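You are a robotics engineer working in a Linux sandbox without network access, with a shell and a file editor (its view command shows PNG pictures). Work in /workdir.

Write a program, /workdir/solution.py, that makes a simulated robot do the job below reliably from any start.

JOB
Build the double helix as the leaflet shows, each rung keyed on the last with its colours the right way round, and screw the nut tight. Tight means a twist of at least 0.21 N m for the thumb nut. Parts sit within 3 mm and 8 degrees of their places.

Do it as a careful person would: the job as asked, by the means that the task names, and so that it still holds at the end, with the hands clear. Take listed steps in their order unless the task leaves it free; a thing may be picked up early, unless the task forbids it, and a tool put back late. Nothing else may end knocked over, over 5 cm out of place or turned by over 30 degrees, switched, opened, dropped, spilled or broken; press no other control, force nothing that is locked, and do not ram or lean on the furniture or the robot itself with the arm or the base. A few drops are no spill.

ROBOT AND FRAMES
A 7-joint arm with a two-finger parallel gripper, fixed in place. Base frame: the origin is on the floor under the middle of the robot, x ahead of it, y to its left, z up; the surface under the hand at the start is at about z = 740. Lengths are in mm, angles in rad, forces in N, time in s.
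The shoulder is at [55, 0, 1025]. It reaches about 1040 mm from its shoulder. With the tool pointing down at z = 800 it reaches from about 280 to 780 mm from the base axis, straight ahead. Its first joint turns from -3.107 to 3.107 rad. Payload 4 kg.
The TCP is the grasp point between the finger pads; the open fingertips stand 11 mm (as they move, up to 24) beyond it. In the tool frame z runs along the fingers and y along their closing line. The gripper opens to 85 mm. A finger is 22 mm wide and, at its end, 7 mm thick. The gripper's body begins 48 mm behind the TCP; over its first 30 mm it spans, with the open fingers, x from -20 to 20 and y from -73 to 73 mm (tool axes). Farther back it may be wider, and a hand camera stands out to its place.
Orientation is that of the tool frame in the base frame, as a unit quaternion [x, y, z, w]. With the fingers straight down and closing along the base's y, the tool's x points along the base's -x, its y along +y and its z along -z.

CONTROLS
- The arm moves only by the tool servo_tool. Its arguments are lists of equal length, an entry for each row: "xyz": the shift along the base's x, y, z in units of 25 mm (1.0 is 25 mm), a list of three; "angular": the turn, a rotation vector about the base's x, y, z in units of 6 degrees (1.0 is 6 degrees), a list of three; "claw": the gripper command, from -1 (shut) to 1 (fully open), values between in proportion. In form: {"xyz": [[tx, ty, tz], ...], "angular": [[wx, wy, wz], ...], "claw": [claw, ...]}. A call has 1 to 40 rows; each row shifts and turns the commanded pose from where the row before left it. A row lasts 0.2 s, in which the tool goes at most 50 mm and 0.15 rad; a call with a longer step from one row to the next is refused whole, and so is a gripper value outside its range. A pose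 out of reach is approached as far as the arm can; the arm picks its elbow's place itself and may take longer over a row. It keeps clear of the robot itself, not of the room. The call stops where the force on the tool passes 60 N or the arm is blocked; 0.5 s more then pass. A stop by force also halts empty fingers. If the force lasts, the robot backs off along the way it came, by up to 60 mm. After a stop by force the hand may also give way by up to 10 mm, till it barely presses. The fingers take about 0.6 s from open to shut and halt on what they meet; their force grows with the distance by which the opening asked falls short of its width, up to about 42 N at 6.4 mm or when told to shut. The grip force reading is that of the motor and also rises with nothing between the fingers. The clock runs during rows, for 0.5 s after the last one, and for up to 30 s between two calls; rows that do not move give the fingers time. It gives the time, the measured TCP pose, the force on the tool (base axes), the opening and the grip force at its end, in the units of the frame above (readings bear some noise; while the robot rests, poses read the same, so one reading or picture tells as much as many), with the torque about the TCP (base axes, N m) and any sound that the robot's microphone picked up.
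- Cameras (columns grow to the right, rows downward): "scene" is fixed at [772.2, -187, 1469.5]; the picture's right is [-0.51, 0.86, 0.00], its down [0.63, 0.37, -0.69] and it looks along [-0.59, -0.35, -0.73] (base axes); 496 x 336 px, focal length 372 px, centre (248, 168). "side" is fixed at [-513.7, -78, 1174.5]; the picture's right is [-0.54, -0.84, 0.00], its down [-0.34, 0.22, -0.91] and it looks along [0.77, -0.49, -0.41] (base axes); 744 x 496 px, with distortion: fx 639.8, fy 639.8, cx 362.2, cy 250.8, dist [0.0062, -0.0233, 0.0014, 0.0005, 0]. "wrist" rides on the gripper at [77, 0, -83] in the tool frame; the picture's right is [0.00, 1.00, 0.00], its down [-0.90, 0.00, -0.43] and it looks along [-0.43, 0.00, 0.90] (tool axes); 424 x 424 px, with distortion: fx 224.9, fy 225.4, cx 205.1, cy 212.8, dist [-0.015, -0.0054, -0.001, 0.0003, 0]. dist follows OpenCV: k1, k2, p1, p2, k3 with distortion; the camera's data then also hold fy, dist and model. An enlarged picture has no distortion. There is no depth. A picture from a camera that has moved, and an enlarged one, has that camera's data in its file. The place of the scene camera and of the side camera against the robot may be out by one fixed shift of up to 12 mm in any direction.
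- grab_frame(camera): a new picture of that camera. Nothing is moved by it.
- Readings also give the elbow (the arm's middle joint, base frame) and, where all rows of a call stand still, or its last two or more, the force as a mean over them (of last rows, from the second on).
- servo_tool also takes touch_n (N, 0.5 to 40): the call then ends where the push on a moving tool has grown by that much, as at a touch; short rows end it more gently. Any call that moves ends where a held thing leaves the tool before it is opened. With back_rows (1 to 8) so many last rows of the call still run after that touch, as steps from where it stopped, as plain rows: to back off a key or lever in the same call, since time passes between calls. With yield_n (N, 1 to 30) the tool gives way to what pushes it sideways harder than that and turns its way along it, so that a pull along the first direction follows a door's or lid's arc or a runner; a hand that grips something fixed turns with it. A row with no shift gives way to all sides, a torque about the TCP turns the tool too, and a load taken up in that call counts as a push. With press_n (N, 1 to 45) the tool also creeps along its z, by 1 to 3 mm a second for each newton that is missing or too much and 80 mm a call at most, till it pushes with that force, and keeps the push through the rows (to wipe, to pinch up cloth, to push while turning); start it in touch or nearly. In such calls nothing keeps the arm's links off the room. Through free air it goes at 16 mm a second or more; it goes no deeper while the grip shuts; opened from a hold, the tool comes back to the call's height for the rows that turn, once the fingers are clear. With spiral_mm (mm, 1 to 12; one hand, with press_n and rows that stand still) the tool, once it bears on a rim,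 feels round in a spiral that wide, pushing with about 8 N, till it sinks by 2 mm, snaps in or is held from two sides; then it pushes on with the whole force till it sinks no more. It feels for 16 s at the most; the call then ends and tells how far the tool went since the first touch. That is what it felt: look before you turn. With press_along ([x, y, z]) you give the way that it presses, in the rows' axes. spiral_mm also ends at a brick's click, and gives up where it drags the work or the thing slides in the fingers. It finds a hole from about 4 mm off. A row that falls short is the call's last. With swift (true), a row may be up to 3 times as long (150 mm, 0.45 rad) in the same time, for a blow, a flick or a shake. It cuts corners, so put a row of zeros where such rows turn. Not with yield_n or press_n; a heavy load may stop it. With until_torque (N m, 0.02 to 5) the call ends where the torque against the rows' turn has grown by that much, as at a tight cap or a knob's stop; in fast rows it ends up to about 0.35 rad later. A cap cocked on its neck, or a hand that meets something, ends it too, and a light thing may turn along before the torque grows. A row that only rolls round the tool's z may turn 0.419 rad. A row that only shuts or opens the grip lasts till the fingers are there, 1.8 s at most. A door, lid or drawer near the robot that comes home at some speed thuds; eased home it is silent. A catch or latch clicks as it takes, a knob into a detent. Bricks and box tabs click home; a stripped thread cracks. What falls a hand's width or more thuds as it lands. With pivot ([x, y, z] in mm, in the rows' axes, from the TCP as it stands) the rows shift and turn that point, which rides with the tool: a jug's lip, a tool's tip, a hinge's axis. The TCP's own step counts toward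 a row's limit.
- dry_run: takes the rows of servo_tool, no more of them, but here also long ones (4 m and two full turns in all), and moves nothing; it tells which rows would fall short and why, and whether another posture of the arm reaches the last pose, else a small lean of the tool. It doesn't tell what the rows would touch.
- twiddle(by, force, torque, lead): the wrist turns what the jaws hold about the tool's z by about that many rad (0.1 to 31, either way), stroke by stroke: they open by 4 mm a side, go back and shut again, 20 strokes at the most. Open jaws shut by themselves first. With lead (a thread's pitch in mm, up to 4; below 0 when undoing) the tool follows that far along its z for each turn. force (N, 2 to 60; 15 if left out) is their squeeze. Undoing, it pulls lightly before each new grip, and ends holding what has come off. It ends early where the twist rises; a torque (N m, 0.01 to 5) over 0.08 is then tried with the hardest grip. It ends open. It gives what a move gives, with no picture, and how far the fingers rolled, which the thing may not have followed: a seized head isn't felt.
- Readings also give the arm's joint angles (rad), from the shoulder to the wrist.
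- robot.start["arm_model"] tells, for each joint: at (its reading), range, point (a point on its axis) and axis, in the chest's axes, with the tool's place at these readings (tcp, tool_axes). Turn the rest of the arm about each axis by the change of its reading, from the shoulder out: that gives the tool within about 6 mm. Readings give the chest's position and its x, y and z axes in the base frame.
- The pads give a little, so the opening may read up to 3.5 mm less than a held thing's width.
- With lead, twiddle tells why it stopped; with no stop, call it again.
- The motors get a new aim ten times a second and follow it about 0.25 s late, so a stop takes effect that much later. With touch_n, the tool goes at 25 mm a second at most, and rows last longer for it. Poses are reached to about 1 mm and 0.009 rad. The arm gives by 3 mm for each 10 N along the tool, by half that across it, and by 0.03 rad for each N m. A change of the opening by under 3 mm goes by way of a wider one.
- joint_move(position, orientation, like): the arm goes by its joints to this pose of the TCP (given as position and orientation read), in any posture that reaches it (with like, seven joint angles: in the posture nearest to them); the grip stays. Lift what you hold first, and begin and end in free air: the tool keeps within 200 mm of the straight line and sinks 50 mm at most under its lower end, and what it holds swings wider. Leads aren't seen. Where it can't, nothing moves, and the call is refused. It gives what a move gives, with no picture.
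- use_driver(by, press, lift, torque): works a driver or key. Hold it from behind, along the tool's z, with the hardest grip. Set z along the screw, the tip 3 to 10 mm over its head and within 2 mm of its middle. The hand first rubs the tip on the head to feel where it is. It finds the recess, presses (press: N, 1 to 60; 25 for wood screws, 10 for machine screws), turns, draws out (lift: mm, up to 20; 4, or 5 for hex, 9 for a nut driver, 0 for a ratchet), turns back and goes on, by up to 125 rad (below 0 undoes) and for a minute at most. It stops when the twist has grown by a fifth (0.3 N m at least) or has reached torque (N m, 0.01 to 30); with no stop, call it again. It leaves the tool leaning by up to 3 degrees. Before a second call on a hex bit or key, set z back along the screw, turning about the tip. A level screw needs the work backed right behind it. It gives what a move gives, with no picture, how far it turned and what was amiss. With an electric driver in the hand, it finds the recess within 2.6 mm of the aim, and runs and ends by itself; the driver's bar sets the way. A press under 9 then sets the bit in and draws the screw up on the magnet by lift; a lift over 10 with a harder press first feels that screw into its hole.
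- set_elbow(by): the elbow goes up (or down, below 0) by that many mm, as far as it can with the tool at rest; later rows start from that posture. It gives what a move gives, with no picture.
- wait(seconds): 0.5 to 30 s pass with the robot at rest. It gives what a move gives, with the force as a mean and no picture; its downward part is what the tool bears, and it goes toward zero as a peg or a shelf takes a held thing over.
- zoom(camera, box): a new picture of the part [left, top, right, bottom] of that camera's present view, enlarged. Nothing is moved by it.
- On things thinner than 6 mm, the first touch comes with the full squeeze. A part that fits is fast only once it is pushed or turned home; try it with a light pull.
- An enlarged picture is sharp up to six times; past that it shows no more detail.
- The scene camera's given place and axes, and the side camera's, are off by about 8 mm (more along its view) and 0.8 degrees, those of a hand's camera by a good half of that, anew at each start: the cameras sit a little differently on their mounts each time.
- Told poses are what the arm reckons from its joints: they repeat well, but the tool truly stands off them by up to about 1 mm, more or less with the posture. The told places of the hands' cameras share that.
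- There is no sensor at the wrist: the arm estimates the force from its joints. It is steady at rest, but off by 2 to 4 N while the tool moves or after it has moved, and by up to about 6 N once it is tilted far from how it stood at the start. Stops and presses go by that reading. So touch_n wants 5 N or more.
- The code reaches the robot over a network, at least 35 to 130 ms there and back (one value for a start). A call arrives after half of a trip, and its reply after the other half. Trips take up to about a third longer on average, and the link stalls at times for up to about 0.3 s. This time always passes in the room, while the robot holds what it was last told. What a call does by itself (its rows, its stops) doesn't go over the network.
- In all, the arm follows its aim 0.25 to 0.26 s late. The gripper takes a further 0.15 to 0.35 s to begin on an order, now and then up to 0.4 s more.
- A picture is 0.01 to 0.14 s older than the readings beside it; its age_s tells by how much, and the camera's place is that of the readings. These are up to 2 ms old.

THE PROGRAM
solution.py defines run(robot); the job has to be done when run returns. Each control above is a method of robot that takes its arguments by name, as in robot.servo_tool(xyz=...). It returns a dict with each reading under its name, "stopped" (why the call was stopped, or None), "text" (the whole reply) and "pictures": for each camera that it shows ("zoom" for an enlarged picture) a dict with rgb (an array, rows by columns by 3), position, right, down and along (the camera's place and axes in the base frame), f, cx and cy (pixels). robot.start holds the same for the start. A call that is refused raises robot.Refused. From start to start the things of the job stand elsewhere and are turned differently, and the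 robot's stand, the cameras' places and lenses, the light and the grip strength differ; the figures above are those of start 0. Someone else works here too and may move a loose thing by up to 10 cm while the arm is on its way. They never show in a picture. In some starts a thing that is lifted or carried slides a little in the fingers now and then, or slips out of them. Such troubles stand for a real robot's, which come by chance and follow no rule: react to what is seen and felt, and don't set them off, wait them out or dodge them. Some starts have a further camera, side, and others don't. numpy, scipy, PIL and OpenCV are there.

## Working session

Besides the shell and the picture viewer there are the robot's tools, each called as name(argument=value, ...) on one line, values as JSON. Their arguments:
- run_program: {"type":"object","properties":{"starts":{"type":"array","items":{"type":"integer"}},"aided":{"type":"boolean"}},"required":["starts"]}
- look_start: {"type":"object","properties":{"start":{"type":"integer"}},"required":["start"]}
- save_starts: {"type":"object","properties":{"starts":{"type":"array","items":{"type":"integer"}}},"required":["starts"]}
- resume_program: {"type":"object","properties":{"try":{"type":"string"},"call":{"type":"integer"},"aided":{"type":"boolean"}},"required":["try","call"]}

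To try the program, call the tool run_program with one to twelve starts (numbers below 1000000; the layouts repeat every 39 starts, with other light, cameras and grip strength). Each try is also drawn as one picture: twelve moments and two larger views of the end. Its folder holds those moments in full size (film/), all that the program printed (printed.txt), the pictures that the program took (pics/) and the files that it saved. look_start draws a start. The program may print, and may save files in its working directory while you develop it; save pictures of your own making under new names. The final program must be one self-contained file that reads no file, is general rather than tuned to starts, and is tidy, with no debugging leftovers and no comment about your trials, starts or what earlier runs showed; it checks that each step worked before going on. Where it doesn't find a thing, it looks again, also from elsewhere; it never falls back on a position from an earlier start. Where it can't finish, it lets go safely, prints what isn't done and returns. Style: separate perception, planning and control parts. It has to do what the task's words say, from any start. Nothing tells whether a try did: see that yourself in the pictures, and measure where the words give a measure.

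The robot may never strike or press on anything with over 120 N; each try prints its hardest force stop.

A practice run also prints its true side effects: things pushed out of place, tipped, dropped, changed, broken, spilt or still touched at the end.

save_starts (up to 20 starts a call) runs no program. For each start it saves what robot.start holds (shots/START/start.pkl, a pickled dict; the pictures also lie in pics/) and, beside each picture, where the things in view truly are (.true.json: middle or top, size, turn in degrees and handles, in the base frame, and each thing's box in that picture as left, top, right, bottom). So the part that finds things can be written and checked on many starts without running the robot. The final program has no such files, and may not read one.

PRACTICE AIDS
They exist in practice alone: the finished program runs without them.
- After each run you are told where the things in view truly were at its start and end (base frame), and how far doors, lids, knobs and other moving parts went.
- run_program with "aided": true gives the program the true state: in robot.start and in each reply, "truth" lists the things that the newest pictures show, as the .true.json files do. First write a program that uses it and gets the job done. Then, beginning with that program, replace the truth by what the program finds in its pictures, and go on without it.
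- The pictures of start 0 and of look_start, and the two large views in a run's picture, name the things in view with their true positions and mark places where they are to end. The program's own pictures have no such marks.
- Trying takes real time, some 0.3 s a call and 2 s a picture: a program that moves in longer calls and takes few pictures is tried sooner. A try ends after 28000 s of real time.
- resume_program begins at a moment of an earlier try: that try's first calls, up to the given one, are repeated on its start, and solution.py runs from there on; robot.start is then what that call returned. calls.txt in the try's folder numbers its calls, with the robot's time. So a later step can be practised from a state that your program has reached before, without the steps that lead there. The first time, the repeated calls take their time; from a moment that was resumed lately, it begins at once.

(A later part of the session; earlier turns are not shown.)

resume_program(try="015_start0", call=413)

```text
start 0: the program ran to its end; ended at 894 s after 22 calls; force stops 0; side effects: none; picture: runs/018_start0/film.png
truly, at the start (base frame, mm): helix stand middle [178.0, -559.0, 847.0], turned -75.0 degrees; red and yellow rung middle [282.0, -351.0, 752.0], turned 82.0 degrees; green and blue rung middle [-152.0, -507.0, 752.0], turned -149.0 degrees; red and yellow rung middle [23.0, -546.0, 753.0], turned -89.0 degrees; green and blue rung middle [550.0, -512.0, 753.0], turned -75.0 degrees; green and blue rung middle [176.0, -363.0, 753.0], turned -20.0 degrees; red and yellow rung middle [311.0, -576.0, 753.0], turned 95.0 degrees; green and blue rung middle [18.0, -367.0, 753.0], turned 120.0 degrees; red and yellow rung middle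 [-46.0, -586.0, 753.0], turned -98.0 degrees; red and yellow rung middle [402.0, -553.0, 753.0], turned -86.0 degrees; green and blue rung middle [417.0, -370.0, 753.0], turned -81.0 degrees; thumb nut middle [375.0, -681.0, 749.0], turned 58.0 degrees; helix leaflet middle [68.0, -816.0, 873.0], turned 166.0 degrees
truly, at the end (base frame, mm): helix stand middle [178.0, -559.0, 847.0], turned -75.0 degrees; red and yellow rung middle [178.0, -559.0, 812.0], turned 177.0 degrees; green and blue rung middle [177.0, -560.0, 846.0], turned -111.0 degrees; red and yellow rung middle [178.0, -560.0, 863.0], turned 105.0 degrees; green and blue rung middle [177.0, -560.0, 829.0], turned -147.0 degrees; green and blue rung middle [178.0, -560.0, 880.0], turned 141.0 degrees; red and yellow rung middle [178.0, -560.0, 914.0], turned -147.0 degrees; green and blue rung middle [178.0, -560.0, 795.0], turned -39.0 degrees; red and yellow rung middle [178.0, -560.0, 897.0], turned -3.0 degrees; red and yellow rung middle [178.0, -560.0, 778.0], turned -74.0 degrees; green and blue rung middle [178.0, -560.0, 931.0], turned 69.0 degrees; thumb nut middle [178.0, -559.0, 949.0], turned -50.0 degrees; helix leaflet middle [68.0, -816.0, 873.0], turned 166.0 degrees
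1 199.6|0.2 -0.1 67.8> 23.20 top 0.80 <0.5 -0.1 -0.0|-0.5 -0.1 -0.1>]
!! t831 <177.3 -559.9 970.3|0.3 -1.8 -105.4> e[0. 0. 0.] F[0.4, 0.1, 0.3] o44.9 j[-1.2  0.7  0.4  1.2 -0.2  1.3 -0.3] the twist at the wrist rose to the torque asked for ['fingers rolled: 0.017', 'strokes: 2']
0.30 830.90 <177.3 -559.9 970.3|0.3 -1.8 -105.4> the twist at the wrist rose to the torque asked for 0.02 2 [nut 0.96 <0.2 -0.1 199.7|0.1 -0.2 65.9> 21.36 top 0.78 <0.6 0.1 -0.0|-0.1 -0.1 -0.1>]
!! t844 <177.4 -560.0 970.7|0.2 -1.9 -106.5> e[0. 0. 0.] F[-0.2, -0.1, 0.3] o44.9 j[-1.2  0.7  0.4  1.2 -0.2  1.3 -0.3] the twist at the wrist rose to the torque asked for ['fingers rolled: 0.0', 'strokes: 2']
0.30 843.50 <177.4 -560.0 970.7|0.2 -1.9 -106.5> the twist at the wrist rose to the torque asked for 0.00 2 [nut 0.95 <0.2 -0.1 199.5|0.1 -0.1 64.7> 20.13 top 0.82 <0.6 0.2 -0.2|-0.1 -0.2 -0.0>]
!! t856 <177.3 -560.4 971.0|0.2 -1.9 -108.1> e[0. 0. 0.] F[0.4, 0.0, 0.1] o44.9 j[-1.2  0.7  0.4  1.2 -0.2  1.3 -0.4] the twist at the wrist rose to the torque asked for ['fingers rolled: 0.017', 'strokes: 2']
0.38 855.90 <177.3 -560.4 971.0|0.2 -1.9 -108.1> the twist at the wrist rose to the torque asked for 0.02 2 [nut 0.97 <-0.1 -0.3 199.5|0.1 -0.1 63.1> 18.50 top 0.81 <0.6 -0.1 -0.0|-0.0 -0.2 -0.0>]
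!! t868 <177.2 -560.9 971.0|0.3 -2.0 -110.6> e[0. 0. 0.] F[-0.2, 0.1, 1.2] o44.9 j[-1.2  0.7  0.4  1.2 -0.2  1.3 -0.4] the twist at the wrist rose to the torque asked for ['fingers rolled: 0.017', 'strokes: 2']
0.38 868.20 <177.2 -560.9 971.0|0.3 -2.0 -110.6> the twist at the wrist rose to the torque asked for 0.02 2 [nut 0.97 <-0.1 -0.2 199.9|0.2 -0.2 60.8> 16.20 top 0.82 <0.3 -0.2 -0.0|-0.2 -0.1 0.0>]
!! t881 <176.9 -561.1 971.3|0.2 -1.9 -114.8> e[0. 0. 0.] F[0.4, 1.1, 0.5] o44.9 j[-1.1  0.7  0.4  1.2 -0.3  1.3 -0.5] the twist at the wrist rose to the torque asked for ['fingers rolled: 0.017', 'strokes: 2']
0.45 881.00 <176.9 -561.1 971.3|0.2 -1.9 -114.8> the twist at the wrist rose to the torque asked for 0.02 2 [nut 0.98 <0.2 -0.3 199.5|0.0 -0.3 87.1> 12.52 top 0.78 <0.8 0.0 -0.2|0.1 -0.1 -0.1>]
!! t894 <176.7 -561.4 971.5|0.0 -1.9 -117.5> e[0. 0. 0.] F[0.6, 0.4, 0.5] o44.9 j[-1.1  0.7  0.4  1.2 -0.3  1.3 -0.5] the twist at the wrist rose to the torque asked for ['fingers rolled: 0.017', 'strokes: 2']
0.45 893.70 <176.7 -561.4 971.5|0.0 -1.9 -117.5> the twist at the wrist rose to the torque asked for 0.02 2 [nut 0.97 <0.1 -0.0 199.7|0.1 -0.2 84.5> 9.94 top 0.76 <0.6 0.2 0.1|0.2 -0.2 -0.1>]
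```

```bash
cd /workdir && ls runs && cat src/i_job.py
```

```text
002_start0
003_start0
004_start0
005_start0
006_start0
007_start0
008_start0
009_start0
010_start0
011_start0
012_start0
013_start0
014_start0
015_start0
016_start0
017_start0
018_start0
# --------------------------------------------------------------------------
# The job
# --------------------------------------------------------------------------

class Setback(Exception):
    """A step did not work out; the message tells what was seen or felt."""


class Builder:
    def __init__(self, robot):
        self.robot = robot
        self.hand = Hand(robot)
        self.eyes = Eyes(robot, self.hand)
        self.reach = Reach(robot.start)
        self.scene = Scene()
        self.look = Lookout(self.eyes, self.scene)
        self.held = self.load = None        # the part in the fingers and its pose in the tool frame
        self.tight = False

    # ---- moving about

    def travel(self, goal, without=()):
        hand = self.hand
        for _ in range(3):
            load = self.load if self.held is not None and self.held.kind != "nut" else None
            legs = route(self.scene, self.reach, hand.aim, hand.roll, goal, hand.opening, load, without)
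            if legs is None:
                raise Setback("there is no clear way for the hand")
            arrived = hand.follow([pose for leg in legs for pose in leg + leg[-1:]])
            hand.settle()
            trace("travel", arrived, hand, self.reach.posture(goal))
            self.check_grip()
            if arrived:
                return
        raise Setback("the hand did not get where it was sent")

    def check_grip(self):
        if self.held is not None and self.hand.opening < 8:
            raise Setback("the fingers have closed: the part is out of them")

    # ---- finding things

    def first_glance(self):
        """The bearing of the work, from the fixed camera."""
        view, ahead = self.eyes.frame("scene"), self.hand.pose.p
        found = [(pose, q) for _, pose, q in find_rungs(view, TABLE_Z, ahead, 850)]
        places = [pose.p for pose, q in found + find_stand(view, TABLE_Z, ahead, 850) if q > 0.6] or [ahead]
        sides = [wrap(bearing(p - self.reach.shoulder) - bearing(ahead - self.reach.shoulder)) for p in places]
        return bearing(ahead - self.reach.shoulder) + float(np.mean(np.percentile(sides, (10, 90))))

    def survey(self):
        """Look over the table, from more and more places until nothing is missing."""
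        scene, look = self.scene, self.look
        poses = viewpoints(self.reach, scene.table, self.middle)
        if poses[2].gap(self.hand.pose)[0] < poses[0].gap(self.hand.pose)[0]:
            poses[:3] = poses[2::-1]
        views, stands, nut = [], [], None
        for pose in poses:
            self.travel(pose)
            views.append(self.eyes.frame())
            foot = views[-1].pose.p
            stands += find_stand(views[-1], scene.table, foot, 400)
            nut = nut or look.nut(views[-1], foot, 400)
            stand, q = max(stands, key=lambda f: f[1], default=(None, 0))
            if q >= SURE and (scene.stand is None or np.linalg.norm(stand.p - scene.stand.p) > 12):
                scene.stand = Pose.flat((*stand.p[:2], scene.table), stand.yaw)
            if len(views) >= 3 and scene.stand is not None:
                scene.things = [nut] if nut else []
                look.take_stock(views)
                if not scene.missing():
                    break
        if scene.stand is None:
            raise Setback("the stand is not to be seen")
        scene.mark_ground(self.reach.shoulder)
        return views

    def calibrate(self):
        """Find the wrist camera's true place from views of the stand from all sides."""
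        sightings = []
        for pose in calibration_poses(self.reach, self.scene.stand):
            self.travel(pose)
            sightings += filter(None, [self.look.stand()])
        if len(sightings) < 4:
            raise Setback("the stand was not seen from all sides")
        mount, stand, misses = calibrate(sightings, self.scene.stand)
        trace("mount", mount, np.degrees(rotvec(mount.R)), stand, misses)
        if max(misses) > 0.7:
            raise Setback("the views of the stand do not agree")
        self.eyes.mount, self.eyes.calibrated = mount, True
        self.scene.stand, self.scene.table = stand, stand.p[2]

    # ---- taking and putting down

    def take(self, thing, grip_on):
        """Pick a part up. `grip_on()` gives the part's pose and the tool's, from where it was last seen."""
        hand, nut = self.hand, thing.kind == "nut"
        hand.open_to(NUT_OPENING if nut else RUNG_OPENING)
        for _ in range(3):
            hover = self.reach.within(grip_on()[1].raised(HOVER))
            self.travel(hover)
            self.look.neighbours(thing.pose.p)
            if not self.look.measure(thing):
                raise Setback(f"the {thing.name} is not where it was seen")
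            part, grip = grip_on()
            if not np.isfinite(pick_cost(self.scene, self.reach, thing, grip)):
                raise Setback(f"there is no room for the fingers at the {thing.name}")
            if grip.raised(HOVER).gap(hover)[0] < 40:
                break
        hand.steer(grip.raised(28), 20)
        hand.steer(grip.raised(24))
        if not hand.feel(grip, 6, 10):
            raise Setback(f"the fingers met something over the {thing.name}")
        hand.shut()
        trace("shut", hand)
        if abs(hand.opening - (NUT_WIDTH if nut else ARM_WIDTH)) > 3.5:
            raise Setback(f"the fingers did not close on the {thing.name}")
        self.scene.things.remove(thing)
        self.held, self.load = thing, hand.pose.inv() @ part
        hand.go(grip.raised(30), 10)
        self.measure_load()

    def take_rung(self, rung, colour):
        self.take(rung, lambda: (rung.by_arm(colour), rung.by_arm(colour) @ RUNG_GRIP))
        self.held = Thing(colour, rung.by_arm(colour))

    def measure_load(self):
        """Measure the held part in the fingers. Returns how far (mm) it has slid since the last time."""
        self.check_grip()
        load = self.look.held(NUT if self.held.kind == "nut" else RUNG, self.load)
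        if load is None:
            raise Setback(f"the {self.held.name} is not seen in the fingers")
        distance, angle = load.gap(self.load)
        self.load = load
        return distance + 20 * angle

    def put_down(self, grips=(), keep_off=()):
        """Lay the held part on a bare place of the table from which it can be taken by one of `grips`."""
        hand, thing = self.hand, self.held
        spot = free_spot(self.scene, self.reach, thing, [self.load.inv(), *grips], hand.pose.p, keep_off)
        if spot is None:
            raise Setback(f"there is no room to lay the {thing.name} down")
        self.travel(spot.raised(35) @ self.load.inv())
        self.measure_load()
        hand.feel(spot.raised(-1.5) @ self.load.inv(), 4, 7)
        if (hand.pose @ self.load).p[2] > self.scene.table + 3:
            raise Setback(f"the {thing.name} met something over the table")
        hand.open_to(NUT_OPENING if thing.kind == "nut" else RUNG_OPENING)
        thing.pose, self.held = spot, None
        self.scene.things.append(thing)
        hand.go(self.reach.within(hand.aim.raised(HOVER)))
        return thing

    # ---- the rod

    def over_tip(self, place):
        """Bring the held part just over the rod's tip. `place(z)` is its pose at that height of the stand."""
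        hand, scene = self.hand, self.scene
        for _ in range(3):
            before = scene.stand
            self.travel(self.reach.within(place(ROD_TOP + LOOK) @ self.load.inv()))
            self.measure_load()
            shapes = NUT if self.held.kind == "nut" else RUNG
            if self.look.stand([(shapes, hand.pose @ self.load)]) is None:
                raise Setback("the stand is not where it was")
            if scene.stand.gap(before)[0] > 10:
                continue
            for height in (22, 12):
                hand.steer(place(ROD_TOP + height) @ self.load.inv())
            self.measure_load()
            for height in (7, 3):
                hand.steer(place(ROD_TOP + height) @ self.load.inv())
            trace("over tip", hand, place(ROD_TOP + 3).inv() @ hand.pose @ self.load)
            return
        raise Setback("the stand does not stay in its place")

    def height(self):
        """How high the held part is on the stand."""
        return (self.hand.pose @ self.load).p[2] - self.scene.stand.p[2]

    def thread_rung(self, place):
        for _ in range(3):
            self.over_tip(place)
            if self.hand.feel(place(ROD_TOP - 12) @ self.load.inv(), 3, 10):
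                return
            trace("missed", self.hand, self.height())
            self.check_grip()
            self.hand.go(self.hand.aim.raised(25), 10)
        raise Setback("the rung does not go onto the rod")

    def lower_rung(self, place, level):
        """Carry the rung down the rod until its slot is over the keys below."""
        hand, bottom = self.hand, seat(level).p[2]
        ease = np.zeros(3)
        for _ in range(5):
            through = hand.feel(place(bottom + 8).shifted(ease) @ self.load.inv(), 5, 14)
            trace("slide", hand, self.height())
            self.measure_load()
            if through:
                break
            ease += np.clip(0.15 * np.array(hand.reply["force"]), -0.6, 0.6) * (1, 1, 0)
            hand.go(place(self.height() + 2).shifted(ease) @ self.load.inv(), 3)
        else:
            raise Setback("the rung sticks on the rod")
        for yaw in (0, 0.05, -0.05, 0.11, -0.11):
            turned = Pose.flat((0, 0, 0), yaw) @ self.load.inv()
            hand.go(place(bottom + 6) @ turned, 3)
            hand.feel(place(bottom - 2) @ turned, 2, 7)
            self.measure_load()
            trace("seat", hand, self.height() - bottom)
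            if self.height() < bottom + 1.5:
                return
        raise Setback("the rung does not go down over the keys")

    def let_go_on_rod(self):
        self.hand.open_to(24)
        self.held = None
        self.hand.go(self.hand.aim.raised(45))

    def add_rung(self):
        scene, hand, level = self.scene, self.hand, self.scene.levels
        choice = choose_rung(scene, self.reach)
        if choice is None:
            raise Setback(f"no {STRAND[level]} and {PARTNER[STRAND[level]]} rung is within reach")
        rung, colour, direct = choice
        trace("level", level, colour, direct, rung.pose)
        if not direct:
            self.take_rung(rung, PARTNER[colour])
            rung = self.put_down([HALF_TURN @ RUNG_GRIP])
        self.take_rung(rung, colour)

        def place(z):
            return scene.stand @ Pose.flat(UP * z, strand_end(level, colour).yaw)

        self.thread_rung(place)
        self.lower_rung(place, level)
        self.let_go_on_rod()
        home = place(seat(level).p[2])
        seen = self.look.on_rod(home)
        hand.go(hand.aim.shifted(home.R[:, 0] * 30))
        if seen is None or seen[1] != colour or seen[0].gap(home)[0] > 2 or seen[0].gap(home)[1] > 0.09:
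            raise Setback("the rung does not sit in its place")
        scene.levels += 1

    # ---- the nut

    def take_nut(self, nut):
        """Take the nut by the best grip. Tells whether the hand stands upright on it."""
        def grip_on():
            grips = nut_grips(self.scene, self.reach, nut)
            if not grips:
                raise Setback("the nut is out of reach")
            return nut.pose, grips[0][2]

        self.take(nut, grip_on)
        return self.load.tilt < 0.1

    def add_nut(self):
        scene, hand = self.scene, self.hand
        nut = next((t for t in scene.things if t.kind == "nut"), None)
        if nut is None:
            raise Setback("the nut is not to be seen")
        while not self.take_nut(nut):
            self.put_down([nut_grip(0)])
        yaw = bearing(scene.stand.p - self.reach.shoulder) - self.load.inv().yaw

        def place(z):
            return Pose.flat(scene.stand.p + UP * z, yaw)

        self.over_tip(place)
        hand.feel(place(ROD_TOP - 8) @ self.load.inv(), 2, 6)
        self.measure_load()
        trace("nut on tip", hand, self.height(), scene.stand, self.load, self.eyes.mount)

    def build(self):
        self.middle = self.first_glance()
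        views = self.survey()
        self.calibrate()
        for view in views:
            view.mount = self.eyes.mount
        self.look.take_stock(views)
        while self.scene.levels < len(STRAND):
            self.add_rung()
        self.add_nut()


def run(robot):
    Builder(robot).build()
```

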